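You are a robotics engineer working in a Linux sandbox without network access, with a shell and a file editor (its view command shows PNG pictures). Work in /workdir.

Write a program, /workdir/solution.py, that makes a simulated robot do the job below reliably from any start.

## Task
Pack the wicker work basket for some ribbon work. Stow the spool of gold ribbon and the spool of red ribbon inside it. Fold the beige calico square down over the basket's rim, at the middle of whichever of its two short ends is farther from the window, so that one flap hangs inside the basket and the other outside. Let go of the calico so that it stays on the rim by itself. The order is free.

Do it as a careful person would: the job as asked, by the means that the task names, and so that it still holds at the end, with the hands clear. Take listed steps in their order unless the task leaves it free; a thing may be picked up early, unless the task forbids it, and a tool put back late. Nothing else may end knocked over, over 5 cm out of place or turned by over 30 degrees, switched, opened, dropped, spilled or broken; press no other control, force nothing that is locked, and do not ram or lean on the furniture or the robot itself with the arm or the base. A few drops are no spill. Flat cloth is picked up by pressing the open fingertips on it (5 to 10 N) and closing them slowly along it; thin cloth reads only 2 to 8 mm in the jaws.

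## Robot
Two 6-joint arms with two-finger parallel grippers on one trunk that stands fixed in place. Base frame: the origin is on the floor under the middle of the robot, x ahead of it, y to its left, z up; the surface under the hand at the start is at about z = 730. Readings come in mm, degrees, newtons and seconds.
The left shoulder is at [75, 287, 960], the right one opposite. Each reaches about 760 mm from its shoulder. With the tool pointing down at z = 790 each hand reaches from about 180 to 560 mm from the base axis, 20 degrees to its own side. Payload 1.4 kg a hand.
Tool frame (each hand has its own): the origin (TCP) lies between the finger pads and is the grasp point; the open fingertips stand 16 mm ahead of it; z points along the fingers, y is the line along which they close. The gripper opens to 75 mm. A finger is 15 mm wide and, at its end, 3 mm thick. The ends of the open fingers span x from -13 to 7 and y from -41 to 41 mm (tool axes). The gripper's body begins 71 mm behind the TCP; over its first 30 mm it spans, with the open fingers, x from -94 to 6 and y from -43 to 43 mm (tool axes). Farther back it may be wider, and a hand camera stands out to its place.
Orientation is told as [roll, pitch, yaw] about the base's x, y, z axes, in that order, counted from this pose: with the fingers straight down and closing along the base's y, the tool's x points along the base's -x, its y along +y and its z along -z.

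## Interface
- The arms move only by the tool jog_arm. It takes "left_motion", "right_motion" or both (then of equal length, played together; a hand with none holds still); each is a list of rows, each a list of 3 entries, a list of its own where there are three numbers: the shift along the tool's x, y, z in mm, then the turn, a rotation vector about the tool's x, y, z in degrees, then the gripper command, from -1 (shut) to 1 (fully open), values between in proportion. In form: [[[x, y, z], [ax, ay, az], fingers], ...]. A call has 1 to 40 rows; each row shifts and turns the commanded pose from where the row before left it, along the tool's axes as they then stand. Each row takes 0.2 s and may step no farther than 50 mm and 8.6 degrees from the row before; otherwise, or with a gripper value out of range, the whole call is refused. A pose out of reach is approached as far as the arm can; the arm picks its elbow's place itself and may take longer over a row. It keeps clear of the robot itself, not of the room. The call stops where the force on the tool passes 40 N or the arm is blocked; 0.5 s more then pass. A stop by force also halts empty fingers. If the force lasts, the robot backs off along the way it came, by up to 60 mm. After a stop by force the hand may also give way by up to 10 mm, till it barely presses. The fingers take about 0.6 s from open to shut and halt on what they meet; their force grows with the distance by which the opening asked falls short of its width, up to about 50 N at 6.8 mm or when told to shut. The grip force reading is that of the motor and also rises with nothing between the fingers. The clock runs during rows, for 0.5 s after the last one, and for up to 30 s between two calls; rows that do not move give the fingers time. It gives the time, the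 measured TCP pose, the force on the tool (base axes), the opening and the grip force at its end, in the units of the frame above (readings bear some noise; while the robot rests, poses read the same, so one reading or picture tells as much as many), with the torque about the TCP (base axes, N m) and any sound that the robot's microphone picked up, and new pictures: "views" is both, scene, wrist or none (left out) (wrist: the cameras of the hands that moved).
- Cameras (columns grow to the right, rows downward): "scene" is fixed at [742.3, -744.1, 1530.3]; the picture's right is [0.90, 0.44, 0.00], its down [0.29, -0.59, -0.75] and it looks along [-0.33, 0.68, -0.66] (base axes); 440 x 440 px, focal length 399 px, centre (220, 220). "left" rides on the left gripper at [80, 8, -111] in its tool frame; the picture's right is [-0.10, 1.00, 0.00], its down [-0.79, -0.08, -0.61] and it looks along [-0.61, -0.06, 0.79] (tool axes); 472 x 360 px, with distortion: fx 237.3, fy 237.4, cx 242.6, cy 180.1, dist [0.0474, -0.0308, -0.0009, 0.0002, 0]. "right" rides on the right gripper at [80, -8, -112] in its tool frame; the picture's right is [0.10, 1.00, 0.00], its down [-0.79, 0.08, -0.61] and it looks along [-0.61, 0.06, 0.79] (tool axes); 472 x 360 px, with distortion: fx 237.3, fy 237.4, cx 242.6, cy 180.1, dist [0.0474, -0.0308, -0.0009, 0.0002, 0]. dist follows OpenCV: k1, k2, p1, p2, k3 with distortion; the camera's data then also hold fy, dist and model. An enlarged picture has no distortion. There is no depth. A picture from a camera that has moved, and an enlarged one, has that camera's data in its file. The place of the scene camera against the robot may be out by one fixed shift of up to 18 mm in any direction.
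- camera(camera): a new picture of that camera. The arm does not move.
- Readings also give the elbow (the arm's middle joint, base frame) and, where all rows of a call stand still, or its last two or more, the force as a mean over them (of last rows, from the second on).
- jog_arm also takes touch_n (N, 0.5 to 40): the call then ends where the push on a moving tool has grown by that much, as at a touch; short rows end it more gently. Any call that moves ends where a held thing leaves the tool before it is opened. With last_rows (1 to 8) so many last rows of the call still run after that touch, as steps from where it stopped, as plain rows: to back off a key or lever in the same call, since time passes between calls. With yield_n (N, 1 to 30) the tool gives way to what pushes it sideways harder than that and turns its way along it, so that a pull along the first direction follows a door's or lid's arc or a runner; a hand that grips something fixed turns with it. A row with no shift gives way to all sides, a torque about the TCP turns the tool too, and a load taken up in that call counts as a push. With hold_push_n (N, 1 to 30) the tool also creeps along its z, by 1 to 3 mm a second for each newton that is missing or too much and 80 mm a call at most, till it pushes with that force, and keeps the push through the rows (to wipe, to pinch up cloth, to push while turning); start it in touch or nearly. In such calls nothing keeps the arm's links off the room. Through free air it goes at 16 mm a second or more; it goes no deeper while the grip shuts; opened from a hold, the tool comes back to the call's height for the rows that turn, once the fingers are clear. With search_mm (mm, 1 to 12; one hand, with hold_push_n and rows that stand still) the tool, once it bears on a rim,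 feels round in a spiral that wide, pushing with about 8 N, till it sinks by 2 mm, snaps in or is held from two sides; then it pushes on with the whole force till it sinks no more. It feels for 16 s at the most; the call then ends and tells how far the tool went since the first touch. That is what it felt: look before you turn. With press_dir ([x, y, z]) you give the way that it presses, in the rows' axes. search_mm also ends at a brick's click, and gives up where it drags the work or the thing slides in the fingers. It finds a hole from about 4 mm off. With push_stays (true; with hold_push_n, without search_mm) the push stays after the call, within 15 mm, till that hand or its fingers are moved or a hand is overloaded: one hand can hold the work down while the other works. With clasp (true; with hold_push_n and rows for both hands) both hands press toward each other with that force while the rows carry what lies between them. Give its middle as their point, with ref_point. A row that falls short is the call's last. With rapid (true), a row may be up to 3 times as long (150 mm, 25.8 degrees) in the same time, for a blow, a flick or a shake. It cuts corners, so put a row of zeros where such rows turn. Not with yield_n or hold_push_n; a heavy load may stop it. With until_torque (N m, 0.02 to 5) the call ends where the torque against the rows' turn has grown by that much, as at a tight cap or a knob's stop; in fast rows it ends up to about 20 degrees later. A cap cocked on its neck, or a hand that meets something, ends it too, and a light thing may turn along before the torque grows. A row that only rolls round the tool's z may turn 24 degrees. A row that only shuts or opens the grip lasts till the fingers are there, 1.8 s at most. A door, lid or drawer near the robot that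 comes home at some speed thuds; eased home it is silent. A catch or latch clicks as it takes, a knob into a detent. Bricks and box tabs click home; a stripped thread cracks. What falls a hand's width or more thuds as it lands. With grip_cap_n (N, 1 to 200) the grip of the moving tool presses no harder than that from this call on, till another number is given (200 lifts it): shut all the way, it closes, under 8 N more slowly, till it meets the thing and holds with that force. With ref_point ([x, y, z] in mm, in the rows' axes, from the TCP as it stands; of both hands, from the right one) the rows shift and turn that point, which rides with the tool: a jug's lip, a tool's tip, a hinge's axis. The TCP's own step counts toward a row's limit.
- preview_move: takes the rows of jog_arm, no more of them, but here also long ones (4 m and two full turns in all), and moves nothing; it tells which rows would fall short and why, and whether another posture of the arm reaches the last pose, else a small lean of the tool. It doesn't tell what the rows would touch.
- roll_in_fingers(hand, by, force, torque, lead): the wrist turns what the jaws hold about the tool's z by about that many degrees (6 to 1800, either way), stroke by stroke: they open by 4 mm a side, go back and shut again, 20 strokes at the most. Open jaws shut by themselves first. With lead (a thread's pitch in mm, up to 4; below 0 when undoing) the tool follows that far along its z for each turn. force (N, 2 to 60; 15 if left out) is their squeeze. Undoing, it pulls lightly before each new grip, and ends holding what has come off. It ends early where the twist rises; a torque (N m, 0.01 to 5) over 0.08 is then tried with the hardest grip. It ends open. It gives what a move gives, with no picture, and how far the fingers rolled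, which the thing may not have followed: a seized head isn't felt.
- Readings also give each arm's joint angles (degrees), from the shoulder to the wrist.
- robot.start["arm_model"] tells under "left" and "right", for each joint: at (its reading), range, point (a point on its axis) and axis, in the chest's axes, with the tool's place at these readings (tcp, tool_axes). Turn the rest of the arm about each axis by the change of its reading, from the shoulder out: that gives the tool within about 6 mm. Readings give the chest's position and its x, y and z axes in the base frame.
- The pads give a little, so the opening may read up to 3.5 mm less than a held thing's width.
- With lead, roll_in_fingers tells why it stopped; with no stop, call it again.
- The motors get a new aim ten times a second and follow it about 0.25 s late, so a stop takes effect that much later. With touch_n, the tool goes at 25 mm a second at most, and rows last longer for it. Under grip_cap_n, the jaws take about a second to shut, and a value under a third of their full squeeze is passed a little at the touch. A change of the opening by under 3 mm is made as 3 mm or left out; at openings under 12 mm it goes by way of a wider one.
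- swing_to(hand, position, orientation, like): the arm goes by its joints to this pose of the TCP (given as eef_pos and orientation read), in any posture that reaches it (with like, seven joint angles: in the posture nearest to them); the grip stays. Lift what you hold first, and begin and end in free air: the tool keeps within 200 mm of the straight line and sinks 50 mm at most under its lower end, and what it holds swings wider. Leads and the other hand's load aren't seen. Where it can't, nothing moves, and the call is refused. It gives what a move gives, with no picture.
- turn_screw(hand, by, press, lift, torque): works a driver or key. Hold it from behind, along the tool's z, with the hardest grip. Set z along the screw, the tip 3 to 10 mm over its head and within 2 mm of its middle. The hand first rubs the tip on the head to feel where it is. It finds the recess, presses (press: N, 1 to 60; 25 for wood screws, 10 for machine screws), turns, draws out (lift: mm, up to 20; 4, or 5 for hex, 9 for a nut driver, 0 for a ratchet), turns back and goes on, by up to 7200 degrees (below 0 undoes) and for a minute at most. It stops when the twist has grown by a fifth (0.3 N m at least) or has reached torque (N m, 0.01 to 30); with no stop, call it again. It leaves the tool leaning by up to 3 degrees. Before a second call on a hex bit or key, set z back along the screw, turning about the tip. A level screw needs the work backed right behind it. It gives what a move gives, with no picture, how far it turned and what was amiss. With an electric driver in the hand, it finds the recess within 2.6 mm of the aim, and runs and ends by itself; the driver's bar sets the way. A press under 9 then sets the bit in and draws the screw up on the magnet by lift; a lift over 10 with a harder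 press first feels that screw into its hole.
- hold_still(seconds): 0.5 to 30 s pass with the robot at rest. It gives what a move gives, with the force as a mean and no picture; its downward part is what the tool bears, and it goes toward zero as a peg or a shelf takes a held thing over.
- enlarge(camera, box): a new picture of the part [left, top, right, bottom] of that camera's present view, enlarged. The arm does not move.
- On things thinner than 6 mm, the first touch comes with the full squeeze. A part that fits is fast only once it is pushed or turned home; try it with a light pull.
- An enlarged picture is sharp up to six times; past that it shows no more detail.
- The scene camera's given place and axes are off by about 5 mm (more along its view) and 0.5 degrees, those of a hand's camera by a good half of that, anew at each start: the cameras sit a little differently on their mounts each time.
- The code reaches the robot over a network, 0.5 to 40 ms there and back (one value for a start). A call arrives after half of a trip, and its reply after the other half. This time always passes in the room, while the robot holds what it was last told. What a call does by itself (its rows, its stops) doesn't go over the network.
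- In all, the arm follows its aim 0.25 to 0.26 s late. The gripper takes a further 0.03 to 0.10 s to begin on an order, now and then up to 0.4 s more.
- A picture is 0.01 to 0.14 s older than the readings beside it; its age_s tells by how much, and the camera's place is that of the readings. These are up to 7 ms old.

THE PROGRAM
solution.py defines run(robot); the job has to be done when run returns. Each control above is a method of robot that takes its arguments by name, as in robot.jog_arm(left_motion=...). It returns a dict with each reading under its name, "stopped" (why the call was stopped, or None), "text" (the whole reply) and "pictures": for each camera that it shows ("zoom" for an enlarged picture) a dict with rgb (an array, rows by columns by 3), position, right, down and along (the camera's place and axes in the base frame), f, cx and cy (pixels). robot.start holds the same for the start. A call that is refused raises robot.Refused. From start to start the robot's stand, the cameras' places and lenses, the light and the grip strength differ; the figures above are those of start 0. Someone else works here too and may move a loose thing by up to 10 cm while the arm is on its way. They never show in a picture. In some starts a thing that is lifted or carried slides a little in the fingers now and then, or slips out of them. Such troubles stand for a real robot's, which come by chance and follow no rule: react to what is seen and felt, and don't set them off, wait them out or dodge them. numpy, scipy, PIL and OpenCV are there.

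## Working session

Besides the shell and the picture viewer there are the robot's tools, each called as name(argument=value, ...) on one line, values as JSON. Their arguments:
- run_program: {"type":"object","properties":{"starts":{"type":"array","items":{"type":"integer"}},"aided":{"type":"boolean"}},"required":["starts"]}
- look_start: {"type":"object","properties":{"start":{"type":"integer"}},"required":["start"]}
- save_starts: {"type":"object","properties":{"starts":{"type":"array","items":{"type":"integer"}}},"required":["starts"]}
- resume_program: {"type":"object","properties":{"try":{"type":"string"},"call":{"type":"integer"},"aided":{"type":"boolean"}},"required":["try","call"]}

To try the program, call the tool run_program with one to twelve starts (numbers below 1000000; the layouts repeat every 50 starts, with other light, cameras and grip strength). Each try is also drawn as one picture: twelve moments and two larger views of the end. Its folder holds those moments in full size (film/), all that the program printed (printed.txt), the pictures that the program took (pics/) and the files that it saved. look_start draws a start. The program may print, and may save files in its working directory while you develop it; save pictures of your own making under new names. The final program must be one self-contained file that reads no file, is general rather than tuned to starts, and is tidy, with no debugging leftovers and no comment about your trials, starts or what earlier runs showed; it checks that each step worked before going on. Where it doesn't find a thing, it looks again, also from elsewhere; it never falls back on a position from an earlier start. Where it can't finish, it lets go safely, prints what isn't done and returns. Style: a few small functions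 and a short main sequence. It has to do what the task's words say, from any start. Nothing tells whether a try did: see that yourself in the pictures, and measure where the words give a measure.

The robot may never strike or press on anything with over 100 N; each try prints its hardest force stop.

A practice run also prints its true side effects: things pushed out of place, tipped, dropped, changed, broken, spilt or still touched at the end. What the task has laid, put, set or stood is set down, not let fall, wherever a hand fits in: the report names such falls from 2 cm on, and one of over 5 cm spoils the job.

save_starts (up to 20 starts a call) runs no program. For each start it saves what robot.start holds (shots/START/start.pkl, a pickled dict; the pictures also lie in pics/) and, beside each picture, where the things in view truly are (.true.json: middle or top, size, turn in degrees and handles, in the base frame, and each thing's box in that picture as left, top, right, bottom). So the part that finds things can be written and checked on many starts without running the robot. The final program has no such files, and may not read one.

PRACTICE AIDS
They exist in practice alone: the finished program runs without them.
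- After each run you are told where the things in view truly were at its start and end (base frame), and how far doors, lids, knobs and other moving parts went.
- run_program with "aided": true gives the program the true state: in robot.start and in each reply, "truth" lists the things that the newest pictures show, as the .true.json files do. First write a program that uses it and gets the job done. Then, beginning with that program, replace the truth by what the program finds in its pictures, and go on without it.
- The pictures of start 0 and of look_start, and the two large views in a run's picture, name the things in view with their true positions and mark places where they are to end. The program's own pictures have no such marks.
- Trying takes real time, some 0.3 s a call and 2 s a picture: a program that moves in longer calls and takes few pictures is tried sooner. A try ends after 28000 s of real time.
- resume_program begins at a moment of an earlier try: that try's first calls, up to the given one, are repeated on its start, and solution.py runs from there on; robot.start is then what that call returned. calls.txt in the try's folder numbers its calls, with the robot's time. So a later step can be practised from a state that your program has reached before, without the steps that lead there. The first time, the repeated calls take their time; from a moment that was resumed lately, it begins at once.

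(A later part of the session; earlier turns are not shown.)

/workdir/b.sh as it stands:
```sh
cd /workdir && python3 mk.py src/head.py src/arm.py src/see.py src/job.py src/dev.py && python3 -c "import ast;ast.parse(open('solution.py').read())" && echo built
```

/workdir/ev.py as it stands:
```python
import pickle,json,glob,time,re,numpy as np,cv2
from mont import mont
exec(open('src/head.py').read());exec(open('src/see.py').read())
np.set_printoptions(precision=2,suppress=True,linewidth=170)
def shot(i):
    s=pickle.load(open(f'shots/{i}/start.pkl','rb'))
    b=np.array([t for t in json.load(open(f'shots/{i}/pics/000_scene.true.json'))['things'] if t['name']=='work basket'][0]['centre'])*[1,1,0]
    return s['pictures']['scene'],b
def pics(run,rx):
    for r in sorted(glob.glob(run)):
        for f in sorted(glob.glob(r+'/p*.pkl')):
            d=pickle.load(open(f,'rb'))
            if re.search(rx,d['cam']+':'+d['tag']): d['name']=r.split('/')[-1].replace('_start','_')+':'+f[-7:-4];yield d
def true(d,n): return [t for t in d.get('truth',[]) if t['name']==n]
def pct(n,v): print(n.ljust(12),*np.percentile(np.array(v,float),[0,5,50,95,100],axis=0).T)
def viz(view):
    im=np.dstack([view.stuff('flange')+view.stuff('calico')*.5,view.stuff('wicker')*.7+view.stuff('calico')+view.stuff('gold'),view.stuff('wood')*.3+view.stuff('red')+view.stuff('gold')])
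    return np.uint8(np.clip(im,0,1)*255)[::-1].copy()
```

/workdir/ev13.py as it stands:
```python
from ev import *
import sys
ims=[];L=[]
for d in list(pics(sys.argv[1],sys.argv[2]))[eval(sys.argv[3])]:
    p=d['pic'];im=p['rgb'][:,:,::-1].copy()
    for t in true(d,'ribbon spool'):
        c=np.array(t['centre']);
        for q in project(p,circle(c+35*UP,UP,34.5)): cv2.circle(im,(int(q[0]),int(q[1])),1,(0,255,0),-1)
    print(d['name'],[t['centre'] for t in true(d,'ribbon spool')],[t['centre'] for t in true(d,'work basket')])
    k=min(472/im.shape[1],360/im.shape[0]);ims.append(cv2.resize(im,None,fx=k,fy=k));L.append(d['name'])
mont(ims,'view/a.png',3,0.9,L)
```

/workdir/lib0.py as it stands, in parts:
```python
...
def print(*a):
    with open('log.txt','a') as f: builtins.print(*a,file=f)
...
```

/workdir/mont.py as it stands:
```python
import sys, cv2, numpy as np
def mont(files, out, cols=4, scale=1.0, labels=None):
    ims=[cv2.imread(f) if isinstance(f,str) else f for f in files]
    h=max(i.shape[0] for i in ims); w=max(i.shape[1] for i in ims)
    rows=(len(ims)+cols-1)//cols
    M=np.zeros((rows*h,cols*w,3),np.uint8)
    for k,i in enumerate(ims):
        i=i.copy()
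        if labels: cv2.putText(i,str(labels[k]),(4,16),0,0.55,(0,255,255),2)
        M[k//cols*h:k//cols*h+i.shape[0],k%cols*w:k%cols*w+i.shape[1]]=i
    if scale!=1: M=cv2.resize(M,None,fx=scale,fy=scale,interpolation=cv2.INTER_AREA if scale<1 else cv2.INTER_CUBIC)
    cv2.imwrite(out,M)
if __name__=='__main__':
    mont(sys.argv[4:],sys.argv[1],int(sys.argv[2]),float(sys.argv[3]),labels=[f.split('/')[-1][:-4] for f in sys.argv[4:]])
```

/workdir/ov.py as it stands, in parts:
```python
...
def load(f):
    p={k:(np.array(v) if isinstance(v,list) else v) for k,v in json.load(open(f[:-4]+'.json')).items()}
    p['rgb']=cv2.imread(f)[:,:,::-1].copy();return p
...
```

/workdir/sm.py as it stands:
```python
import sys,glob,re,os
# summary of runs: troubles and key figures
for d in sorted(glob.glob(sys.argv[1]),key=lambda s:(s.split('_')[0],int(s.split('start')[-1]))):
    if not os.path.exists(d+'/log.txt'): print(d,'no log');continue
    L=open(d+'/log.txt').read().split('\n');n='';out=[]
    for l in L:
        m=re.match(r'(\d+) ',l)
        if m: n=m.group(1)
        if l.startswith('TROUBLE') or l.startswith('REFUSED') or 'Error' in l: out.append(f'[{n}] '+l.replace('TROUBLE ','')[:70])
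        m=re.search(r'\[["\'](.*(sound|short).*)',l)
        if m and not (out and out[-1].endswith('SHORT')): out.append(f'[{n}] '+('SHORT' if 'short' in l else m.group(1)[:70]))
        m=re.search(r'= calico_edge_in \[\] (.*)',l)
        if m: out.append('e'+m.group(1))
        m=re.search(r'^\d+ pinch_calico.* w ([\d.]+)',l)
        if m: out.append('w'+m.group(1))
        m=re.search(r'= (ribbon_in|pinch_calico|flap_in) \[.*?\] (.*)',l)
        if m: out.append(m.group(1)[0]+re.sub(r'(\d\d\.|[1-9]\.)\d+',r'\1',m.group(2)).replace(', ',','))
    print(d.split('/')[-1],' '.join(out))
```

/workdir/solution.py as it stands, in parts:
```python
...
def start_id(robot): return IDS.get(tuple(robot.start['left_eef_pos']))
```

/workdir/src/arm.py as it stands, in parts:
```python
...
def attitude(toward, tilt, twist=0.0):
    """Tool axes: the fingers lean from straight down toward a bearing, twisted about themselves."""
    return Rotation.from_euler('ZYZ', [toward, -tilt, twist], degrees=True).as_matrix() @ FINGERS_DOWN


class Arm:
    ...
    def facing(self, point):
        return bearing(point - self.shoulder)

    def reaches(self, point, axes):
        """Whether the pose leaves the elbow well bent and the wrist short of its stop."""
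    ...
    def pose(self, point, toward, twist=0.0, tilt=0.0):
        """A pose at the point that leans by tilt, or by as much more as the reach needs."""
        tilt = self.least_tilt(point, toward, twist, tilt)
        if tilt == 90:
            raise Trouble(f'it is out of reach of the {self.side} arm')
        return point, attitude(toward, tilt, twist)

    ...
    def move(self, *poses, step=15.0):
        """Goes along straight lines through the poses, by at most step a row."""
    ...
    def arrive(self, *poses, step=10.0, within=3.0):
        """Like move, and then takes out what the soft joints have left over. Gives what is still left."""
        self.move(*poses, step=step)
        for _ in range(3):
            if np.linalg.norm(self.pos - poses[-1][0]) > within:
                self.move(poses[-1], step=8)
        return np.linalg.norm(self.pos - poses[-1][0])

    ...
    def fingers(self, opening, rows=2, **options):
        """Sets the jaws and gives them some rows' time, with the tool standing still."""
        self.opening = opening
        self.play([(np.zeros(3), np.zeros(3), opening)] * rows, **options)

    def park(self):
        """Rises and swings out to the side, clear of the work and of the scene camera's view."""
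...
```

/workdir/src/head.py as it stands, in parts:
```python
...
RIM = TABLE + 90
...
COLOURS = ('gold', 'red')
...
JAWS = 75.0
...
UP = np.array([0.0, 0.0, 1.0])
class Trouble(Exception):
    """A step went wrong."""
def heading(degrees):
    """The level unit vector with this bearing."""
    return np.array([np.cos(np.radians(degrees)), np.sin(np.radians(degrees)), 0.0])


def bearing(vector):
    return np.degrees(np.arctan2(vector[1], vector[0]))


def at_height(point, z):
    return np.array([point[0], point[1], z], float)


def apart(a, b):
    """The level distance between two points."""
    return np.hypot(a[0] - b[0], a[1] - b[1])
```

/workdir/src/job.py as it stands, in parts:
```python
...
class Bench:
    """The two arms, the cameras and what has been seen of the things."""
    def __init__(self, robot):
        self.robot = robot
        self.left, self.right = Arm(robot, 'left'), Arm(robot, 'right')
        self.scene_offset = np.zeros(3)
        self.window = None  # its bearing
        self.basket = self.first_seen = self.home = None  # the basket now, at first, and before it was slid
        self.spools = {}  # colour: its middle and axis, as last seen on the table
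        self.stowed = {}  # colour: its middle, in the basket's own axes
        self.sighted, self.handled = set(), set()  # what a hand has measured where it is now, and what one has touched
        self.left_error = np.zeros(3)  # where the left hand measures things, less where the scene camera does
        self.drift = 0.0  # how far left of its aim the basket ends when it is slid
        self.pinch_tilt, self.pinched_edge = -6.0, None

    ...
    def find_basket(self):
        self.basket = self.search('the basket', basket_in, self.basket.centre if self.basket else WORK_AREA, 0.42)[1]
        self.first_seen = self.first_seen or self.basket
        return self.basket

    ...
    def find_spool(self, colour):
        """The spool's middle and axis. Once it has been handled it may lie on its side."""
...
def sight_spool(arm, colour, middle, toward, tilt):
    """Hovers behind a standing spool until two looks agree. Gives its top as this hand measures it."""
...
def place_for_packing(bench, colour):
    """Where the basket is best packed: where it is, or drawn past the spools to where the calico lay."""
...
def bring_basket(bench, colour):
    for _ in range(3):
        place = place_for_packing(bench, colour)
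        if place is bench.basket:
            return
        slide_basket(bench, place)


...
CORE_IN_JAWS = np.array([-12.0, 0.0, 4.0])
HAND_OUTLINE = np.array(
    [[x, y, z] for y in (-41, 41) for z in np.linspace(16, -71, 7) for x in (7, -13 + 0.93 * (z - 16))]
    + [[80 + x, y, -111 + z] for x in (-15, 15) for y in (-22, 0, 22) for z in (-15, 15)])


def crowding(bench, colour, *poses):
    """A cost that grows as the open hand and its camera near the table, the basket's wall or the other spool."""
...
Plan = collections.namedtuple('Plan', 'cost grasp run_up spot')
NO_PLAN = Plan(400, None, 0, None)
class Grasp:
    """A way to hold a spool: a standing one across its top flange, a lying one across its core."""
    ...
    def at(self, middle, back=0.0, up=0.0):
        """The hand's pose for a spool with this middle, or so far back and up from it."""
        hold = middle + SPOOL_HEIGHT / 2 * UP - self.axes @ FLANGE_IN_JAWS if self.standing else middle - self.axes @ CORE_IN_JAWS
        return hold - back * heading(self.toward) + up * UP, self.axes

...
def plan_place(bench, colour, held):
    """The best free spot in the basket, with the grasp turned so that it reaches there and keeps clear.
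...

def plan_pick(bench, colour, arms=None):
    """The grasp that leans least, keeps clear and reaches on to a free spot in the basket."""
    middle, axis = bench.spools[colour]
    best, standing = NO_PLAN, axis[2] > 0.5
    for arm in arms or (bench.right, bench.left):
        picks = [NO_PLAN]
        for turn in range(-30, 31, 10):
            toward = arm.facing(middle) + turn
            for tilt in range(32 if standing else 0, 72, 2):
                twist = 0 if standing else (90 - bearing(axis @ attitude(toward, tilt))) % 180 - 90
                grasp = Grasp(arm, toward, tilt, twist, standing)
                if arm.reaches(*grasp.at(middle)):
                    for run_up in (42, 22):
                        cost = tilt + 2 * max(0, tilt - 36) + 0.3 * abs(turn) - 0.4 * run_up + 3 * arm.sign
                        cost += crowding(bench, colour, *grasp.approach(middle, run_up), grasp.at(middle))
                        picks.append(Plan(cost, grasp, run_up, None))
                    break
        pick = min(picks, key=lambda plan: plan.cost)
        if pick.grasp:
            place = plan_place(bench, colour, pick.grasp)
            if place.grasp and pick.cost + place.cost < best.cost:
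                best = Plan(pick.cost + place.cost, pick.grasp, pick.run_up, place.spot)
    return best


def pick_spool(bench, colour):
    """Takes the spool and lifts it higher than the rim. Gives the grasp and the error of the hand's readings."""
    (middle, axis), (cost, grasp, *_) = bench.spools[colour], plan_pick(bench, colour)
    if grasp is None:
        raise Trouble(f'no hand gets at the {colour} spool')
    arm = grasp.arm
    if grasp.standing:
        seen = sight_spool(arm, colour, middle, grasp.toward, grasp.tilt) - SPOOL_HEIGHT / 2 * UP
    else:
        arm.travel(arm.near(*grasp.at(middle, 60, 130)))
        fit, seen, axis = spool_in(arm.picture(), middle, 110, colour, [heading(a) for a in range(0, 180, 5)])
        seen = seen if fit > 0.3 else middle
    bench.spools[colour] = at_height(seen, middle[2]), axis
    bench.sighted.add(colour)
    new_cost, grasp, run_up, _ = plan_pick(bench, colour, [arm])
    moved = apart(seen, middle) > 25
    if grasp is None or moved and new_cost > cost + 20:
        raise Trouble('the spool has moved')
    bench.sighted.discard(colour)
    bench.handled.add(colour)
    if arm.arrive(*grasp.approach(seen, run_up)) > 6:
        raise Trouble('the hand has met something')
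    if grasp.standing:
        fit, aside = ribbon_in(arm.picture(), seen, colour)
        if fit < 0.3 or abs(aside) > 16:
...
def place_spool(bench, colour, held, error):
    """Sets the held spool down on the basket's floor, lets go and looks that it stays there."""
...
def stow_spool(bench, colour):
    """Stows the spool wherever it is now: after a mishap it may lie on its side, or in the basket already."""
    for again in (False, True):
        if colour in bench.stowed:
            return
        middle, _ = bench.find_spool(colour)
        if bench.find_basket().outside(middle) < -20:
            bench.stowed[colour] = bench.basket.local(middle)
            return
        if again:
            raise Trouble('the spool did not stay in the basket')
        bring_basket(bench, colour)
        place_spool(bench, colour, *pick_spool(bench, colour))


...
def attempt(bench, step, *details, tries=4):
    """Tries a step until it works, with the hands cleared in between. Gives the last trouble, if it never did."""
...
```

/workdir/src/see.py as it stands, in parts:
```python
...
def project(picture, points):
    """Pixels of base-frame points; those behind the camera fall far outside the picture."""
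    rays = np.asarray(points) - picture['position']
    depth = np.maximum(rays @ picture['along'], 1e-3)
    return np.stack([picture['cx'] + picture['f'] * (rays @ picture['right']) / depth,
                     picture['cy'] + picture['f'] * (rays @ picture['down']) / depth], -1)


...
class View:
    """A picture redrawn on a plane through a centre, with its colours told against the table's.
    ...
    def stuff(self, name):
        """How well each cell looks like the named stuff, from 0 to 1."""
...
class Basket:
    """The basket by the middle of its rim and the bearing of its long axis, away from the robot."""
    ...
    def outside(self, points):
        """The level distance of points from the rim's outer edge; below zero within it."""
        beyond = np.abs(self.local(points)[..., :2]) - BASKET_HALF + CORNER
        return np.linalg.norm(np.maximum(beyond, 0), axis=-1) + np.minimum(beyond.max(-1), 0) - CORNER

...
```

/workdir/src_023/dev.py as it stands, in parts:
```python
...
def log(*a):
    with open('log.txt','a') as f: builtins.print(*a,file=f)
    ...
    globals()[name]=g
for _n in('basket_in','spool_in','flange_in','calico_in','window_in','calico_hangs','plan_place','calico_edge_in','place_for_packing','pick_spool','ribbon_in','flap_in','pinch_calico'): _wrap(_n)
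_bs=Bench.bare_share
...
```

```bash
cd /workdir && sed -i "s/'calico_hangs','plan_place',/'calico_hangs',/" src/dev.py; grep -v plan_place runs/024_start29/log.txt | awk '/TROUBLE the spool has moved/{f=1} f' | cut -c1-150 | sed -n 1,48p; python3 ev13.py runs/024_start29 'sight_spool<pick' 'slice(2,8)'
```

```text
TROUBLE the spool has moved
114 move<park<withdraw<attempt r t 165.1 n 4 [554.0, 15.4, 914.7] [-0.4, -37.2, 31.3] F [8.1, 5.6, 0.1] w 74.5 0.2 q [32, 50, 0, 52, 40, 91, 1]  
115 move<travel<park<withdraw r t 169.5 n 19 [189.3, -542.5, 997.7] [1.1, -0.9, -20.2] F [-0.9, 1.6, 0.3] w 74.5 0.2 q [-57, 8, 0, 91, 80, 88, -37]  
116    pic 45 scene scene<search<find_spool<stow_spool<attempt
      = spool_in ['red'] [0.828, [622.8, 64.5, 765.0], [0.0, 0.0, 1.0]]
117    pic 46 scene scene<search<find_spool<stow_spool<attempt
      = spool_in ['red'] [0.837, [624.8, 64.5, 765.0], [0.0, 0.0, 1.0]]
118    pic 47 scene scene<search<find_basket<stow_spool<attempt
      = basket_in [] [0.634, [436.0, 179.1, 820.0], (436, 179, 'yaw', 0.7)]
119    pic 48 scene scene<search<find_basket<stow_spool<attempt
      = basket_in [] [0.762, [436.7, 178.3, 820.0], (436, 178, 'yaw', 0.6)]
      = place_for_packing ['red'] (436, 178, 'yaw', 0.6)
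120 move<travel<sight_spool<pick_spool l t 174.7 n 16 [563.8, 122.4, 901.6] [0.1, -37.9, -42.6] F [-7.3, 2.2, -0.6] w 75.1 0.0 q [16, 38, 0, 76, 30, 7
121 move<sight_spool<pick_spool<g l t 176.0 n 4 [593.1, 95.3, 860.0] [0.2, -37.9, -43.0] F [-6.3, 1.9, 0.6] w 75.1 0.0 q [18, 49, 0, 66, 28, 75, -20] 
122    pic 49 left picture<sight_spool<pick_spool<g<stow_spool
      = spool_in ['red'] [0.149, [600.8, 80.5, 765.0], [0.0, 0.0, 1.0]]
TROUBLE no spool stands where it was seen
123 move<park<withdraw<attempt l t 177.4 n 4 [594.6, 94.7, 913.0] [-0.5, -36.8, -42.7] F [0.6, -0.2, -2.9] w 75.1 0.1 q [18, 49, 0, 53, 42, 75, -20]  
124 move<travel<park<withdraw l t 181.3 n 17 [189.4, 544.0, 1000.6] [-1.0, -1.6, 20.3] F [0.5, 0.4, 0.3] w 75.1 0.0 q [-57, 7, 0, 91, 80, 88, -37]  
125    pic 50 scene scene<search<find_spool<stow_spool<attempt
      = spool_in ['red'] [0.828, [622.8, 64.5, 765.0], [0.0, 0.0, 1.0]]
126    pic 51 scene scene<search<find_spool<stow_spool<attempt
      = spool_in ['red'] [0.835, [624.8, 64.5, 765.0], [0.0, 0.0, 1.0]]
127    pic 52 scene scene<search<find_basket<stow_spool<attempt
      = basket_in [] [0.628, [436.3, 178.8, 820.0], (436, 178, 'yaw', 0.8)]
128    pic 53 scene scene<search<find_basket<stow_spool<attempt
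      = basket_in [] [0.758, [437.1, 177.9, 820.0], (437, 177, 'yaw', 0.6)]
      = place_for_packing ['red'] (437, 177, 'yaw', 0.6)
129 move<travel<sight_spool<pick_spool l t 186.5 n 16 [560.9, 116.7, 902.9] [-0.9, -37.4, -42.3] F [-9.4, 2.8, -1.3] w 75.1 0.0 q [16, 38, 0, 75, 32, 
130 move<sight_spool<pick_spool<g l t 187.8 n 4 [591.1, 96.8, 859.5] [0.0, -38.0, -43.3] F [-4.5, 1.8, 0.8] w 75.1 0.0 q [18, 48, 0, 68, 28, 74, -20] 
131    pic 54 left picture<sight_spool<pick_spool<g<stow_spool
      = spool_in ['red'] [0.147, [600.8, 80.5, 765.0], [0.0, 0.0, 1.0]]
TROUBLE no spool stands where it was seen
132 move<park<withdraw<attempt l t 189.2 n 4 [593.1, 94.4, 915.8] [-0.4, -37.3, -43.1] F [3.5, -1.1, -2.2] w 75.1 0.0 q [18, 48, 0, 55, 41, 74, -20]  
133 move<travel<park<withdraw l t 193.2 n 17 [189.6, 542.6, 1002.7] [-0.6, -1.4, 20.5] F [-2.9, -5.4, -4.6] w 75.1 0.0 q [-57, 7, 0, 91, 80, 88, -36] 
134    pic 55 scene scene<search<find_spool<stow_spool<attempt
      = spool_in ['red'] [0.825, [622.8, 64.5, 765.0], [0.0, 0.0, 1.0]]
135    pic 56 scene scene<search<find_spool<stow_spool<attempt
      = spool_in ['red'] [0.835, [624.8, 64.5, 765.0], [0.0, 0.0, 1.0]]
136    pic 57 scene scene<search<find_basket<stow_spool<attempt
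      = basket_in [] [0.63, [436.2, 178.9, 820.0], (436, 178, 'yaw', 0.7)]
137    pic 58 scene scene<search<find_basket<stow_spool<attempt
      = basket_in [] [0.762, [437.2, 177.9, 820.0], (437, 177, 'yaw', 0.8)]
      = place_for_packing ['red'] (437, 177, 'yaw', 0.8)
138 move<travel<sight_spool<pick_spool l t 198.5 n 16 [559.5, 122.9, 900.7] [-1.0, -37.5, -42.1] F [-8.8, 3.0, -1.5] w 75.1 0.1 q [16, 37, 0, 77, 31, 
139 move<sight_spool<pick_spool<g l t 199.8 n 4 [591.9, 91.6, 861.7] [0.1, -37.7, -43.3] F [-3.2, 0.9, 1.3] w 75.1 0.2 q [18, 49, 0, 66, 29, 75, -20] 
140    pic 59 left picture<sight_spool<pick_spool<g<stow_spool
      = spool_in ['red'] [0.15, [602.8, 78.5, 765.0], [0.0, 0.0, 1.0]]
024_29:043 [[452.0, 150.0, 774.0], [622.0, 61.0, 765.0]] [[434.0, 174.0, 775.0]]
024_29:044 [[452.0, 150.0, 774.0], [622.0, 61.0, 765.0]] [[434.0, 174.0, 775.0]]
024_29:049 [[452.0, 150.0, 774.0], [622.0, 61.0, 765.0]] [[434.0, 174.0, 775.0]]
024_29:054 [[452.0, 150.0, 774.0], [622.0, 61.0, 765.0]] [[434.0, 174.0, 775.0]]
024_29:059 [[452.0, 150.0, 774.0], [622.0, 61.0, 765.0]] [[434.0, 174.0, 775.0]]
024_29:064 [[452.0, 150.0, 774.0], [622.0, 61.0, 765.0]] [[434.0, 174.0, 775.0]]
```

View /workdir/view/a.png

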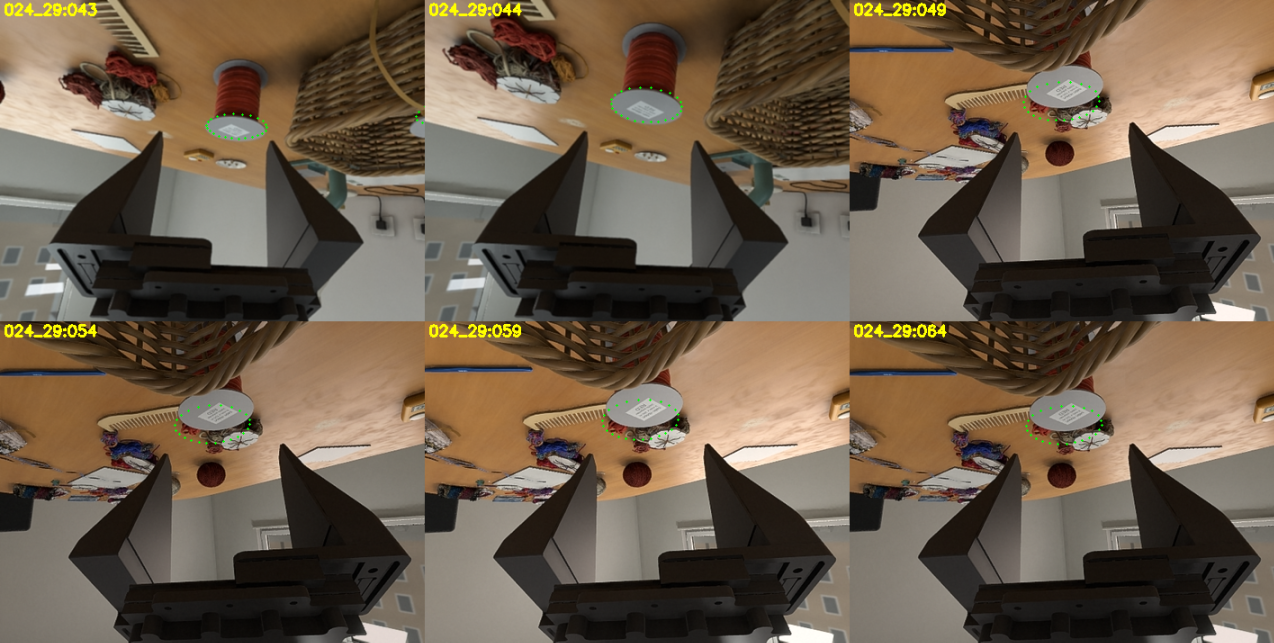

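```bash
cd /workdir && python3 - <<'E'
p='src/job.py';s=open(p).read()
def rep(a,b):
    global s
    assert s.count(a)==1,(s.count(a),a)
    s=s.replace(a,b)
rep('''        self.left_error = np.zeros(3)  # where''','''        self.misses = []  # where a spool stood, and the grasp that did not get it
        self.left_error = np.zeros(3)  # where''')
rep('''HAND_OUTLINE = np.array(
    [[x, y, z] for y in (-41, 41) for z in np.linspace(16, -71, 7) for x in (7, -13 + 0.93 * (z - 16))]
    + [[80 + x, y, -111 + z] for x in (-15, 15) for y in (-22, 0, 22) for z in (-15, 15)])
''','''HAND_CAMERA = np.array([80.0, 0.0, -111.0])
HAND_OUTLINE = np.array(
    [[x, y, z] for y in (-41, 41) for z in np.linspace(16, -71, 7) for x in (7, -13 + 0.93 * (z - 16))]
    + [HAND_CAMERA + corner for corner in itertools.product((-15, 15), (-22, 0, 22), (-15, 15))])
''')
a=s.index("def plan_pick(");b=s.index("def pick_spool(")
s=s[:a]+'''def pick_cost(bench, colour, grasp, run_up):
    """Low for a grasp that leans little, keeps clear, has the spool in sight and has not failed before."""
    arm, middle = grasp.arm, bench.spools[colour][0]
    approach = grasp.approach(middle, run_up)
    sight = np.linspace(middle, approach[-1][0] + grasp.axes @ HAND_CAMERA, 14)
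    hidden = np.any((bench.basket.outside(sight) < 8) & (sight[:, 2] < RIM))
    misses = sum(apart(place, middle) < 25 and old.arm is arm and abs(old.toward - grasp.toward) < 15 for place, old in bench.misses)
    strain = grasp.tilt + 2 * max(0, grasp.tilt - 36) + 0.3 * abs(grasp.toward - arm.facing(middle)) + 3 * arm.sign
    return strain - 0.4 * run_up + crowding(bench, colour, *approach, grasp.at(middle)) + 70 * hidden + 30 * misses


def plan_pick(bench, colour, arms=None):
    """The best grasp that also reaches on to a free spot in the basket."""
    middle, axis = bench.spools[colour]
    best, standing = NO_PLAN, axis[2] > 0.5
    for arm in arms or (bench.right, bench.left):
        picks = [NO_PLAN]
        for toward in arm.facing(middle) + np.arange(-30, 31, 10):
            for tilt in range(32 if standing else 0, 72, 2):
                twist = 0 if standing else (90 - bearing(axis @ attitude(toward, tilt))) % 180 - 90
                grasp = Grasp(arm, toward, tilt, twist, standing)
                if arm.reaches(*grasp.at(middle)):
                    picks += [Plan(pick_cost(bench, colour, grasp, run_up), grasp, run_up, None) for run_up in (42, 22)]
                    break
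        pick = min(picks, key=lambda plan: plan.cost)
        place = plan_place(bench, colour, pick.grasp) if pick.grasp else NO_PLAN
        if place.grasp and pick.cost + place.cost < best.cost:
            best = Plan(pick.cost + place.cost, pick.grasp, pick.run_up, place.spot)
    return best


'''+s[b:]
rep('''def pick_spool(bench, colour):
    """Takes the spool and lifts it higher than the rim. Gives the grasp and the error of the hand's readings."""
    (middle, axis), (cost, grasp, *_) = bench.spools[colour], plan_pick(bench, colour)
    if grasp is None:
        raise Trouble(f'no hand gets at the {colour} spool')
    arm = grasp.arm
''','''def pick_spool(bench, colour, plan):
    """Takes the spool and lifts it higher than the rim. Gives the grasp and the error of the hand's readings."""
    (middle, axis), grasp, arm = bench.spools[colour], plan.grasp, plan.grasp.arm
''')
rep("""    new_cost, grasp, run_up, _ = plan_pick(bench, colour, [arm])""","""    cost, grasp, run_up, _ = plan_pick(bench, colour, [arm])""")
rep("moved and new_cost > cost + 20","moved and cost > plan.cost + 20")
rep('''        place_spool(bench, colour, *pick_spool(bench, colour))
''','''        plan = plan_pick(bench, colour)
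        if not plan.grasp:
            raise Trouble('no hand gets it into the basket')
        try:
            held = pick_spool(bench, colour, plan)
        except Trouble:
            bench.misses.append((middle, plan.grasp))
            raise
        place_spool(bench, colour, *held)
''')
open(p,'w').write(s)
E
bash b.sh; cat > pl1.py <<'E'
import time,pickle,sys
exec(''.join(open('src/'+f).read() for f in('head.py','arm.py','see.py','job.py')))
class R: start=pickle.load(open('shots/0/start.pkl','rb'))
b=Bench(R);b.first_seen=b.home=Basket([658,163],0);b.basket=Basket([436,178],0.6);b.stowed={'gold':np.array([18,-25,-46])}
b.spools={'gold':(np.array([556,-93,765.]),UP),'red':(np.array([624,64,765.]),UP)}
for i in range(5):
    p=place_for_packing(b,'red');b.basket=p;k=plan_pick(b,'red');print(p.centre,round(k.cost),k.grasp.arm.side,round(k.grasp.toward),k.grasp.tilt,k.run_up);b.misses.append((b.spools['red'][0],k.grasp))
E
python3 pl1.py; timeout 500 python3 plan_mc.py 'list(range(180,216))' | cut -c1-250; grep -v plan_place runs/024_start19/log.txt | grep -B3 -A1 "^141 " | cut -c1-330
```

```text
built
[436. 178. 820.] 132 right 43 54 42
[458. 223. 820.] 61 left -3 38 42
[458. 223. 820.] 91 left -3 38 42
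[458. 223. 820.] 121 left -3 38 42
[458. 223. 820.] 128 right 23 54 42
3 bad of 36 2 fail
180 A basket [-36 -64] [(-240, 30), ('g', 27, ('r', 32, 42), 32), ('r', 37, ('r', 38, 42), 29)]  8s
181 B basket [-73 -46] [(-240, 15), ('g', 26, ('r', 32, 42), 32), ('r', 65, ('r', 44, 42), 29)]  10s
182 C basket [-20  45] [(-200, 30), ('g', 25, ('r', 32, 42), 32), ('r', 26, ('r', 32, 42), 32)]  7s
183 D basket [ 79 -55] [(-200, 30), ('g', 18, ('r', 32, 42), 32), ('r', 25, ('r', 32, 42), 29)]  7s
184 E basket [-35 -20] [(-60, 30), ('g', 59, ('l', 42, 42), 33), ('r', 41, ('l', 34, 42), 34)]  7s
185 F basket [-51 -12] [(-120, 30), ('g', 28, ('l', 32, 42), 32), ('r', 24, ('r', 32, 42), 32)]  5s
186 A gold [-48 -54] [(-240, 30), 'shove', ('g', 24, ('r', 32, 42), 32), ('r', 34, ('r', 38, 42), 29)] [ 557 -247] 12s
187 B gold [-32  44] [(-240, 15), 'shove', ('g', 25, ('r', 32, 42), 32), ('r', 59, ('r', 44, 42), 29)] [573 -98] 14s
188 C gold [ -8 -44] [(-200, 30), 'shove', ('g', 26, ('r', 32, 42), 32), ('r', 19, ('r', 32, 42), 29)] [ 547 -237] 10s
189 D gold [43 53] [(-200, 30), 'shove', ('at', [451, 141], -1, {}), ('g', 400, None, 'FAIL'), ('r', 131, ('l', 44, 42), 35)] [ 587 -104] 8s
190 E gold [62 35] [(-60, 30), 'shove', (-200, 15), ('g', 128, ('r', 36, 42), 33), ('r', 72, ('l', 34, 42), 34)] [618 -57] 13s
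191 F gold [ 26 -94] [(-160, 15), ('g', 40, ('r', 32, 42), 35), ('r', 43, ('l', 32, 42), 32)] [ 532 -187] 6s
192 A red [-62 -49] [('at', [705, 60], 0, {}), ('g', 400, None, 'FAIL'), (-240, 0), ('r', 127, ('r', 32, 42), 44)] [ 587 -126] 3s
138 move<arrive<place_spool<stow_spool r t 197.6 n 1 [395.3, 184.7, 810.0] [0.1, -32.6, 54.9] F [3.7, 6.2, 1.9] w 66.8 15.3 q [55, 60, 0, 55, 31, 90, 0]  
139 move<arrive<place_spool<stow_spool r t 198.6 n 2 [393.7, 183.6, 808.6] [0.1, -32.3, 55.0] F [-3.5, -3.5, 3.0] w 66.8 15.1 q [55, 60, 0, 55, 31, 90, 0]  
140 move<arrive<place_spool<stow_spool r t 199.4 n 1 [393.1, 182.0, 808.2] [0.1, -31.9, 54.9] F [-5.7, -7.0, 1.8] w 66.8 15.1 q [55, 60, 0, 55, 32, 90, 0]  
141 fingers<place_spool<stow_spool<attempt r t 201.2 n 3 [393.8, 183.0, 809.8] [0.1, -32.2, 54.9] F [0.4, -0.3, -0.6] w 74.8 0.0 q [55, 60, 0, 55, 31, 90, 0]  ["right hand out of reach, approached as far as the arm can: row 1 (row 1: the arm can't take that pose from this posture; short by 0.0 mm and 4.0 degrees)"]
142 move<place_spool<stow_spool<attempt r t 203.9 n 11 [361.2, 133.8, 870.9] [0.1, -30.9, 54.8] F [4.2, 6.5, -0.8] w 74.8 0.0 q [55, 42, 0, 74, 32, 90, 0]  
```

```bash
cd /workdir && cat mk.py; cat > src/exp_lie.py <<'E'

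def topple(bench, colour, spin):
    bench.find_basket(); bring_basket(bench, colour)
    arm = bench.right
    middle,_ = bench.find_spool(colour)
    toward = arm.facing(middle)
    seen = sight_spool(arm, colour, middle, toward, 38) - 35*UP
    g = Grasp(arm, toward, 58, 0, True)
    arm.arrive(*g.approach(seen, 42)); arm.arrive(g.at(seen), step=8)
    arm.fingers(0, 5, grip_cap_n=30)
    arm.move(g.at(seen, 0, 50))
    p = at_height(arm.shoulder + 470*heading(toward+2), 860)
    arm.move(arm.pose(p, toward, spin, 0))
    arm.arrive(arm.pose(at_height(p, 800), toward, spin, 0))
    arm.fingers(JAWS, 4)
    arm.park()
    bench.handled.add(colour)

def run(robot):
    bench = Bench(robot)
    sid = start_id(robot)
    attempt(bench, survey)
    attempt(bench, hang_calico, tries=6)
    order = COLOURS
    if sid % 2: attempt(bench, stow_spool, 'gold')
    attempt(bench, topple, COLOURS[sid % 2], [0, 50, -50, 80][sid // 2 % 4], tries=2)
    log('TOPPLED')
    for colour in COLOURS:
        print(attempt(bench, stow_spool, colour))
E
python3 mk.py src/head.py src/arm.py src/see.py src/job.py src/exp_lie.py src/dev.py && grep -n "def start_id" -A6 solution.py | cut -c1-200
```

```text
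import sys,pickle,os
ids={}
for d in os.listdir('shots'):
    s=pickle.load(open(f'shots/{d}/start.pkl','rb'));ids[tuple(float(v) for v in s['left_eef_pos'])]=int(d)
src=''.join(open(f).read() for f in sys.argv[1:])
src+=f"\nIDS={ids!r}\ndef start_id(robot): return IDS.get(tuple(robot.start['left_eef_pos']))\n"
open('solution.py','w').write(src)
1073:def start_id(robot): return IDS.get(tuple(robot.start['left_eef_pos']))
```

run_program(starts=[33,34,35,36], aided=true)

```text
start 33: the program ran to its end; ended at 237 s after 165 calls; force stops 0; side effects: none; picture: runs/025_start33/film.png
truly, at the start (base frame, mm): ribbon spool middle [606.0, -143.0, 765.0], turned 32.0 degrees; work basket middle [705.0, 110.0, 775.0], turned 0.0 degrees; ribbon spool middle [640.0, -35.0, 765.0], turned -90.0 degrees; calico square middle [410.0, 151.0, 731.0], its own corners [[304.0, 251.0, 731.0], [306.0, 57.0, 732.0], [503.0, 58.0, 733.0], [501.0, 251.0, 732.0]], 100% lying open; woven pouch middle [393.0, -397.0, 747.0]; dotted lining middle [365.0, -528.0, 733.0], its own corners [[267.0, -462.0, 733.0], [368.0, -640.0, 734.0], [453.0, -571.0, 736.0], [373.0, -439.0, 746.0]], 100% lying open; gold strap end middle [370.0, -288.0, 732.0]; gold strap middle [484.0, -302.0, 760.0]; woven pouch middle [465.0, -276.0, 748.0]; flowered ribbon end middle [551.0, -468.0, 734.0]; leather tag middle [605.0, 294.0, 731.0], turned -82.0 degrees; flowered ribbon middle [614.0, -483.0, 734.0]
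truly, at the end (base frame, mm): ribbon spool middle [503.0, 92.0, 774.0], turned 62.0 degrees; work basket middle [471.0, 120.0, 775.0], turned 1.0 degrees; ribbon spool middle [413.0, 121.0, 772.0], turned -8.0 degrees; calico square middle [335.0, 136.0, 780.0], its own corners [[340.0, 186.0, 731.0], [317.0, 55.0, 731.0], [354.0, 49.0, 741.0], [381.0, 196.0, 749.0]], 26% lying open; dotted lining middle [365.0, -528.0, 733.0], its own corners [[267.0, -462.0, 733.0], [368.0, -640.0, 734.0], [453.0, -571.0, 736.0], [373.0, -439.0, 746.0]], 100% lying open; pressing board middle [425.0, 540.0, 741.0], turned -90.0 degrees; woven pouch middle [393.0, -397.0, 747.0]; gold strap end middle [370.0, -288.0, 732.0]
None
no hand gets it into the basket

start 34: the program ran to its end; ended at 327 s after 217 calls; force stops 0; side effects: none; picture: runs/025_start34/film.png
truly, at the start (base frame, mm): ribbon spool middle [556.0, -93.0, 765.0], turned 32.0 degrees; work basket middle [655.0, 160.0, 775.0], turned 0.0 degrees; ribbon spool middle [590.0, 15.0, 765.0], turned -90.0 degrees; calico square middle [360.0, 201.0, 731.0], its own corners [[254.0, 301.0, 731.0], [256.0, 107.0, 732.0], [453.0, 108.0, 733.0], [451.0, 301.0, 732.0]], 100% lying open; woven pouch middle [343.0, -347.0, 747.0]; dotted lining middle [315.0, -478.0, 733.0], its own corners [[217.0, -412.0, 733.0], [318.0, -590.0, 734.0], [403.0, -521.0, 736.0], [323.0, -389.0, 746.0]], 100% lying open; gold strap end middle [320.0, -238.0, 732.0]; gold strap middle [434.0, -252.0, 760.0]; flowered ribbon end middle [501.0, -417.0, 734.0]; woven pouch middle [415.0, -226.0, 748.0]; flowered ribbon middle [564.0, -433.0, 734.0]; crochet hook middle [510.0, -66.0, 732.0], turned -90.0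 degrees; gold ribbon middle [477.0, -108.0, 731.0]; leather tag middle [555.0, 344.0, 731.0], turned -82.0 degrees
truly, at the end (base frame, mm): ribbon spool middle [513.0, -104.0, 764.0], turned 153.0 degrees; work basket middle [437.0, 167.0, 775.0], turned 0.0 degrees; ribbon spool middle [470.0, 140.0, 773.0], turned -63.0 degrees; calico square middle [300.0, 166.0, 784.0], its own corners [[265.0, 206.0, 731.0], [284.0, 100.0, 732.0], [321.0, 96.0, 738.0], [299.0, 236.0, 806.0]], 23% lying open; dotted lining middle [315.0, -478.0, 733.0], its own corners [[217.0, -412.0, 733.0], [318.0, -590.0, 734.0], [403.0, -521.0, 736.0], [323.0, -389.0, 746.0]], 100% lying open; pressing board middle [375.0, 590.0, 741.0], turned -90.0 degrees; woven pouch middle [343.0, -347.0, 747.0]; sponge middle [-110.0, 790.0, 816.0]; flowered ribbon end middle [501.0, -417.0, 734.0]; gold strap end middle [325.0, -236.0, 732.0]
the gold spool is not to be seen
None

start 35: the program ran to its end; ended at 180 s after 134 calls; force stops 0; side effects: none; picture: runs/025_start35/film.png
truly, at the start (base frame, mm): ribbon spool middle [556.0, -143.0, 765.0], turned 32.0 degrees; work basket middle [655.0, 110.0, 775.0], turned 0.0 degrees; ribbon spool middle [590.0, -35.0, 765.0], turned -90.0 degrees; calico square middle [360.0, 151.0, 731.0], its own corners [[254.0, 251.0, 731.0], [256.0, 57.0, 732.0], [453.0, 58.0, 733.0], [451.0, 251.0, 732.0]], 100% lying open; woven pouch middle [343.0, -397.0, 747.0]; dotted lining middle [315.0, -528.0, 733.0], its own corners [[217.0, -462.0, 733.0], [318.0, -640.0, 734.0], [403.0, -571.0, 736.0], [323.0, -439.0, 746.0]], 100% lying open; gold strap end middle [320.0, -288.0, 732.0]; gold strap middle [434.0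, -302.0, 760.0]; woven pouch middle [415.0, -276.0, 748.0]; flowered ribbon end middle [501.0, -468.0, 734.0]; flowered ribbon middle [564.0, -483.0, 734.0]; leather tag middle [555.0, 294.0, 731.0], turned -82.0 degrees; leather tag middle [607.0, 290.0, 731.0], turned -91.0 degrees; gold ribbon middle [477.0, -158.0, 731.0]; crochet hook middle [510.0, -116.0, 732.0], turned -90.0 degrees
truly, at the end (base frame, mm): ribbon spool middle [456.0, 147.0, 774.0], turned 68.0 degrees; work basket middle [437.0, 166.0, 775.0], turned 4.0 degrees; ribbon spool middle [468.0, -68.0, 764.0], turned -13.0 degrees; calico square middle [300.0, 148.0, 782.0], its own corners [[252.0, 176.0, 731.0], [306.0, 57.0, 738.0], [349.0, 91.0, 739.0], [298.0, 214.0, 784.0]], 26% lying open; dotted lining middle [315.0, -528.0, 733.0], its own corners [[217.0, -462.0, 733.0], [318.0, -640.0, 734.0], [403.0, -571.0, 736.0], [323.0, -439.0, 746.0]], 100% lying open; pressing board middle [375.0, 540.0, 741.0], turned -90.0 degrees; woven pouch middle [343.0, -397.0, 747.0]; gold strap end middle [320.0, -288.0, 732.0]; sponge middle [-110.0, 740.0, 816.0]; flowered ribbon end middle [501.0, -468.0, 734.0]; gold strap middle [434.0, -302.0, 760.0]; woven pouch middle [415.0, -276.0, 747.0]
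None
no hand gets it into the basket

start 36: the program ran to its end; ended at 333 s after 210 calls; force stops 0; side effects: hook blue was pushed out of place; picture: runs/025_start36/film.png
truly, at the start (base frame, mm): ribbon spool middle [556.0, -193.0, 765.0], turned 32.0 degrees; work basket middle [655.0, 60.0, 775.0], turned 0.0 degrees; ribbon spool middle [590.0, -85.0, 765.0], turned -90.0 degrees; calico square middle [360.0, 101.0, 731.0], its own corners [[254.0, 201.0, 731.0], [256.0, 7.0, 732.0], [453.0, 8.0, 733.0], [451.0, 201.0, 732.0]], 100% lying open; woven pouch middle [343.0, -447.0, 747.0]; dotted lining middle [315.0, -578.0, 733.0], its own corners [[217.0, -512.0, 733.0], [318.0, -690.0, 734.0], [403.0, -621.0, 736.0], [323.0, -489.0, 746.0]], 100% lying open; gold strap end middle [320.0, -338.0, 732.0]; gold strap middle [434.0, -352.0, 760.0]; woven pouch middle [415.0, -326.0, 748.0]; flowered ribbon end middle [501.0, -518.0, 734.0]; flowered ribbon middle [564.0, -533.0, 734.0]; leather tag middle [555.0, 244.0, 731.0], turned -82.0 degrees; gold ribbon middle [477.0, -208.0, 731.0]
truly, at the end (base frame, mm): ribbon spool middle [515.0, -183.0, 765.0], turned 155.0 degrees; work basket middle [467.0, 86.0, 775.0], turned -2.0 degrees; ribbon spool middle [493.0, 67.0, 773.0], turned -36.0 degrees; calico square middle [329.0, 115.0, 783.0], its own corners [[323.0, 136.0, 738.0], [330.0, 69.0, 731.0], [335.0, 84.0, 762.0], [350.0, 117.0, 741.0]], 25% lying open; dotted lining middle [315.0, -578.0, 733.0], its own corners [[217.0, -512.0, 733.0], [318.0, -690.0, 734.0], [403.0, -621.0, 736.0], [323.0, -489.0, 746.0]], 100% lying open; pressing board middle [375.0, 490.0, 741.0], turned -90.0 degrees; woven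 pouch middle [343.0, -447.0, 747.0]; gold strap end middle [320.0, -338.0, 732.0]; sponge middle [-110.0, 690.0, 816.0]; gold strap middle [434.0, -352.0, 760.0]; woven pouch middle [415.0, -326.0, 748.0]; iron heat dial middle [400.0, 840.0, 817.0], turned to 0.0 degrees (shut 0.0, open 270.0); flowered ribbon end middle [501.0, -518.0, 734.0]; iron middle [385.0, 840.0, 814.0], turned 0.0 degrees; heatproof iron rest middle [385.0, 840.0, 734.0], turned -90.0 degrees
truly, parts that move: iron heat dial turns from 0 (shut) to 270 (open) degrees: 0 at the start, 0 to 0 on the way, 0 at the end; eyelet press lever turns from 0 (shut) to 40 (open) degrees: -0 at the start, -0 to -0 on the way, -0 at the end; eyelet press ram slides from 0 (shut) to 22 (open) mm: -0 at the start, -0 to -0 on the way, -0 at the end
the gold spool is not to be seen
None
```

```bash
cd /workdir && for s in 33 34 35 36; do echo == $s; awk '/TOPPLED/{f=1} f' runs/025_start$s/log.txt | grep -v " pic " | cut -c1-120 | grep -v basket_in | head -7; done; python3 sm.py 'runs/025_*' | cut -c1-300; cat > ev15.py <<'E'
import sys,glob,pickle,cv2,re,numpy as np
from mont import mont
ims=[];L=[]
for run in sorted(glob.glob(sys.argv[1])):
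    t=open(run+'/log.txt').read().split('TOPPLED')[1]
    ks=re.findall(r'pic (\d+) scene scene<search<find_spool',t)[:2]
    for k in ks[1:]:
        im=pickle.load(open(f'{run}/p{int(k):03d}.pkl','rb'))['pic']['rgb'][:,:,::-1]
        ims.append(cv2.resize(im,(400,320),interpolation=cv2.INTER_AREA));L.append(run[-2:]+':'+k)
    last=[d for d in (pickle.load(open(f,'rb')) for f in sorted(glob.glob(run+'/p*.pkl'))) if 'calico_hangs' in d['tag'] and d['cam']=='scene'][-1]
    ims.append(cv2.resize(last['pic']['rgb'][:,:,::-1],(400,320),interpolation=cv2.INTER_AREA));L.append(run[-2:])
mont(ims,'view/a.png',4,0.8,L)
E
python3 ev15.py 'runs/025_*'
```

```text
== 33
TOPPLED
      = spool_in ['red'] [0.581, [492.0, -86.0, 765.0], [0.9, 0.3, 0.0]]
      = spool_in ['red'] [0.491, [492.0, -86.0, 765.0], [0.9, 0.3, 0.0]]
      = place_for_packing ['red'] (471, 120, 'yaw', 0.8)
131 move<travel<pick_spool<g l t 193.4 n 18 [441.8, -48.5, 906.2] [-20.7, -9.7, 23.6] F [-6.2, 5.7, -1.3] w 75.0 0.1 q [
      = spool_in ['red'] [0.291, [510.0, -100.0, 765.0], [0.3, 0.9, 0.0]]
133 move<arrive<pick_spool<g l t 202.1 n 40 [463.7, -44.2, 857.2] [19.5, -7.2, -111.6] F [1.5, -0.2, -0.7] w 75.0 0.0 q 
== 34
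TOPPLED
      = spool_in ['gold'] [0.177, [370.0, -230.0, 765.0], [1.0, 0.2, 0.0]]
      = spool_in ['gold'] [0.266, [356.0, -240.0, 765.0], [0.9, 0.5, 0.0]]
94 move<travel<overview<search r t 138.9 n 13 [424.2, -154.9, 1023.1] [0.8, -19.0, 21.5] F [-6.6, -2.1, -5.1] w 75.0 0.0
      = spool_in ['gold'] [0.142, [646.0, -16.0, 765.0], [-0.9, 0.5, 0.0]]
96 move<travel<overview<search r t 140.7 n 2 [447.8, -112.4, 1015.7] [0.0, -27.9, 25.8] F [7.5, 3.9, 3.9] w 75.0 0.0 q [
      = spool_in ['gold'] [0.135, [876.0, 168.0, 765.0], [-0.5, 0.9, 0.0]]
== 35
TOPPLED
      = spool_in ['red'] [0.457, [800.0, -100.0, 765.0], [0.0, 0.0, 1.0]]
      = spool_in ['red'] [0.546, [792.0, -98.0, 765.0], [0.0, 0.0, 1.0]]
      = place_for_packing ['red'] (438, 177, 'yaw', 3.9)
TROUBLE no hand gets it into the basket
      = spool_in ['red'] [0.535, [792.0, -98.0, 765.0], [0.0, 0.0, 1.0]]
      = spool_in ['red'] [0.541, [792.0, -98.0, 765.0], [0.0, 0.0, 1.0]]
== 36
TOPPLED
      = spool_in ['gold'] [0.566, [504.0, -190.0, 765.0], [-0.9, 0.5, 0.0]]
      = spool_in ['gold'] [0.558, [506.0, -188.0, 765.0], [-0.9, 0.5, 0.0]]
      = place_for_packing ['gold'] (460, 88, 'yaw', -4.5)
91 move<travel<pick_spool<g l t 136.8 n 21 [456.8, -141.9, 898.0] [-13.3, -47.2, -19.9] F [-6.3, 6.7, -0.5] w 75.0 0.1 q
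      = spool_in ['gold'] [0.059, [524.0, -148.0, 765.0], [0.5, 0.9, 0.0]]
93 move<arrive<pick_spool<g l t 143.9 n 32 [462.3, -183.9, 810.3] [-40.2, -1.2, 61.3] F [-4.9, 6.0, 1.6] w 75.0 0.1 q [5
025_start33 e47 w1.8 e50 p160 f160. r[0.851,0.0] [153] the spool did not stay in the basket [157] no hand gets it into the basket [161] no hand gets it into the basket [165] no hand gets it into the basket
025_start34 e36 e45 w2.0 e47 p157 f92. [115] the gold spool is not to be seen [139] the gold spool is not to be seen [163] the gold spool is not to be seen [187] the gold spool is not to be seen r[0.907,0.0]
025_start35 e47 w1.5 e60 p170 f88. r[0.839,-2.] [122] no hand gets it into the basket [126] no hand gets it into the basket [130] no hand gets it into the basket [134] no hand gets it into the basket
025_start36 e54 e46 w1.5 e49 p159 f170. [98] stopped in row 4 (left hand): the arm was blocked (hand on something o [114] the jaws did not take the spool [141] the gold spool is not to be seen [165] the gold spool is not to be seen [178] the hand has met something r[0.934,-4.]
```

View /workdir/view/a.png

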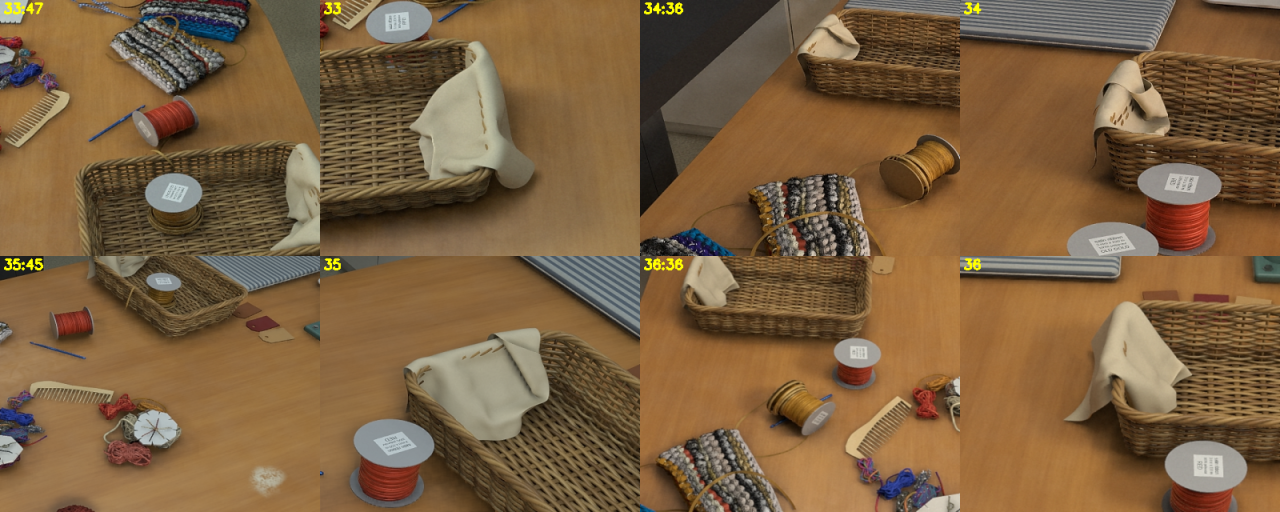

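```bash
cd /workdir && cat ev.py && cat > ev16.py <<'E'
from ev import *
import sys,re
ims=[];L=[]
AX=[UP]+[heading(a) for a in range(0,180,10)]
for run in sorted(glob.glob(sys.argv[1])):
    t=open(run+'/log.txt').read().split('TOPPLED')[1]
    col=COLOURS[int(run.split('start')[-1])%2]
    ks=re.findall(r'pic (\d+) scene scene<search<find_spool',t)[:2]+re.findall(r'pic (\d+) (?:left|right) picture<pick_spool',t)[:1]
    for k in ks[:3]:
        d=pickle.load(open(f'{run}/p{int(k):03d}.pkl','rb'));p=d['pic']
        tr=[np.array(t['centre']) for t in true(d,'ribbon spool')]
        c=min(tr,key=lambda c:apart(c,[500,-130])) if tr else None
        v=View(p,at_height(c,765),130)
        rgb=cv2.remap(p['rgb'],np.float32(project(p,v.points)),None,cv2.INTER_LINEAR)[:,:,::-1]
        ev=np.uint8(255*np.dstack([v.stuff('flange'),v.stuff('wood')*.4,v.stuff(col)]))
        ims.append(cv2.resize(np.hstack([rgb,ev]),(400,200)));L.append(run[-2:]+':'+k)
mont(ims,'view/a.png',3,1,L)
E
python3 ev16.py 'runs/025_*'
```

```text
import pickle,json,glob,time,re,numpy as np,cv2
from mont import mont
exec(open('src/head.py').read());exec(open('src/see.py').read())
np.set_printoptions(precision=2,suppress=True,linewidth=170)
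def shot(i):
    s=pickle.load(open(f'shots/{i}/start.pkl','rb'))
    b=np.array([t for t in json.load(open(f'shots/{i}/pics/000_scene.true.json'))['things'] if t['name']=='work basket'][0]['centre'])*[1,1,0]
    return s['pictures']['scene'],b
def pics(run,rx):
    for r in sorted(glob.glob(run)):
        for f in sorted(glob.glob(r+'/p*.pkl')):
            d=pickle.load(open(f,'rb'))
            if re.search(rx,d['cam']+':'+d['tag']): d['name']=r.split('/')[-1].replace('_start','_')+':'+f[-7:-4];yield d
def true(d,n): return [t for t in d.get('truth',[]) if t['name']==n]
def pct(n,v): print(n.ljust(12),*np.percentile(np.array(v,float),[0,5,50,95,100],axis=0).T)
def viz(view):
    im=np.dstack([view.stuff('flange')+view.stuff('calico')*.5,view.stuff('wicker')*.7+view.stuff('calico')+view.stuff('gold'),view.stuff('wood')*.3+view.stuff('red')+view.stuff('gold')])
    return np.uint8(np.clip(im,0,1)*255)[::-1].copy()
```

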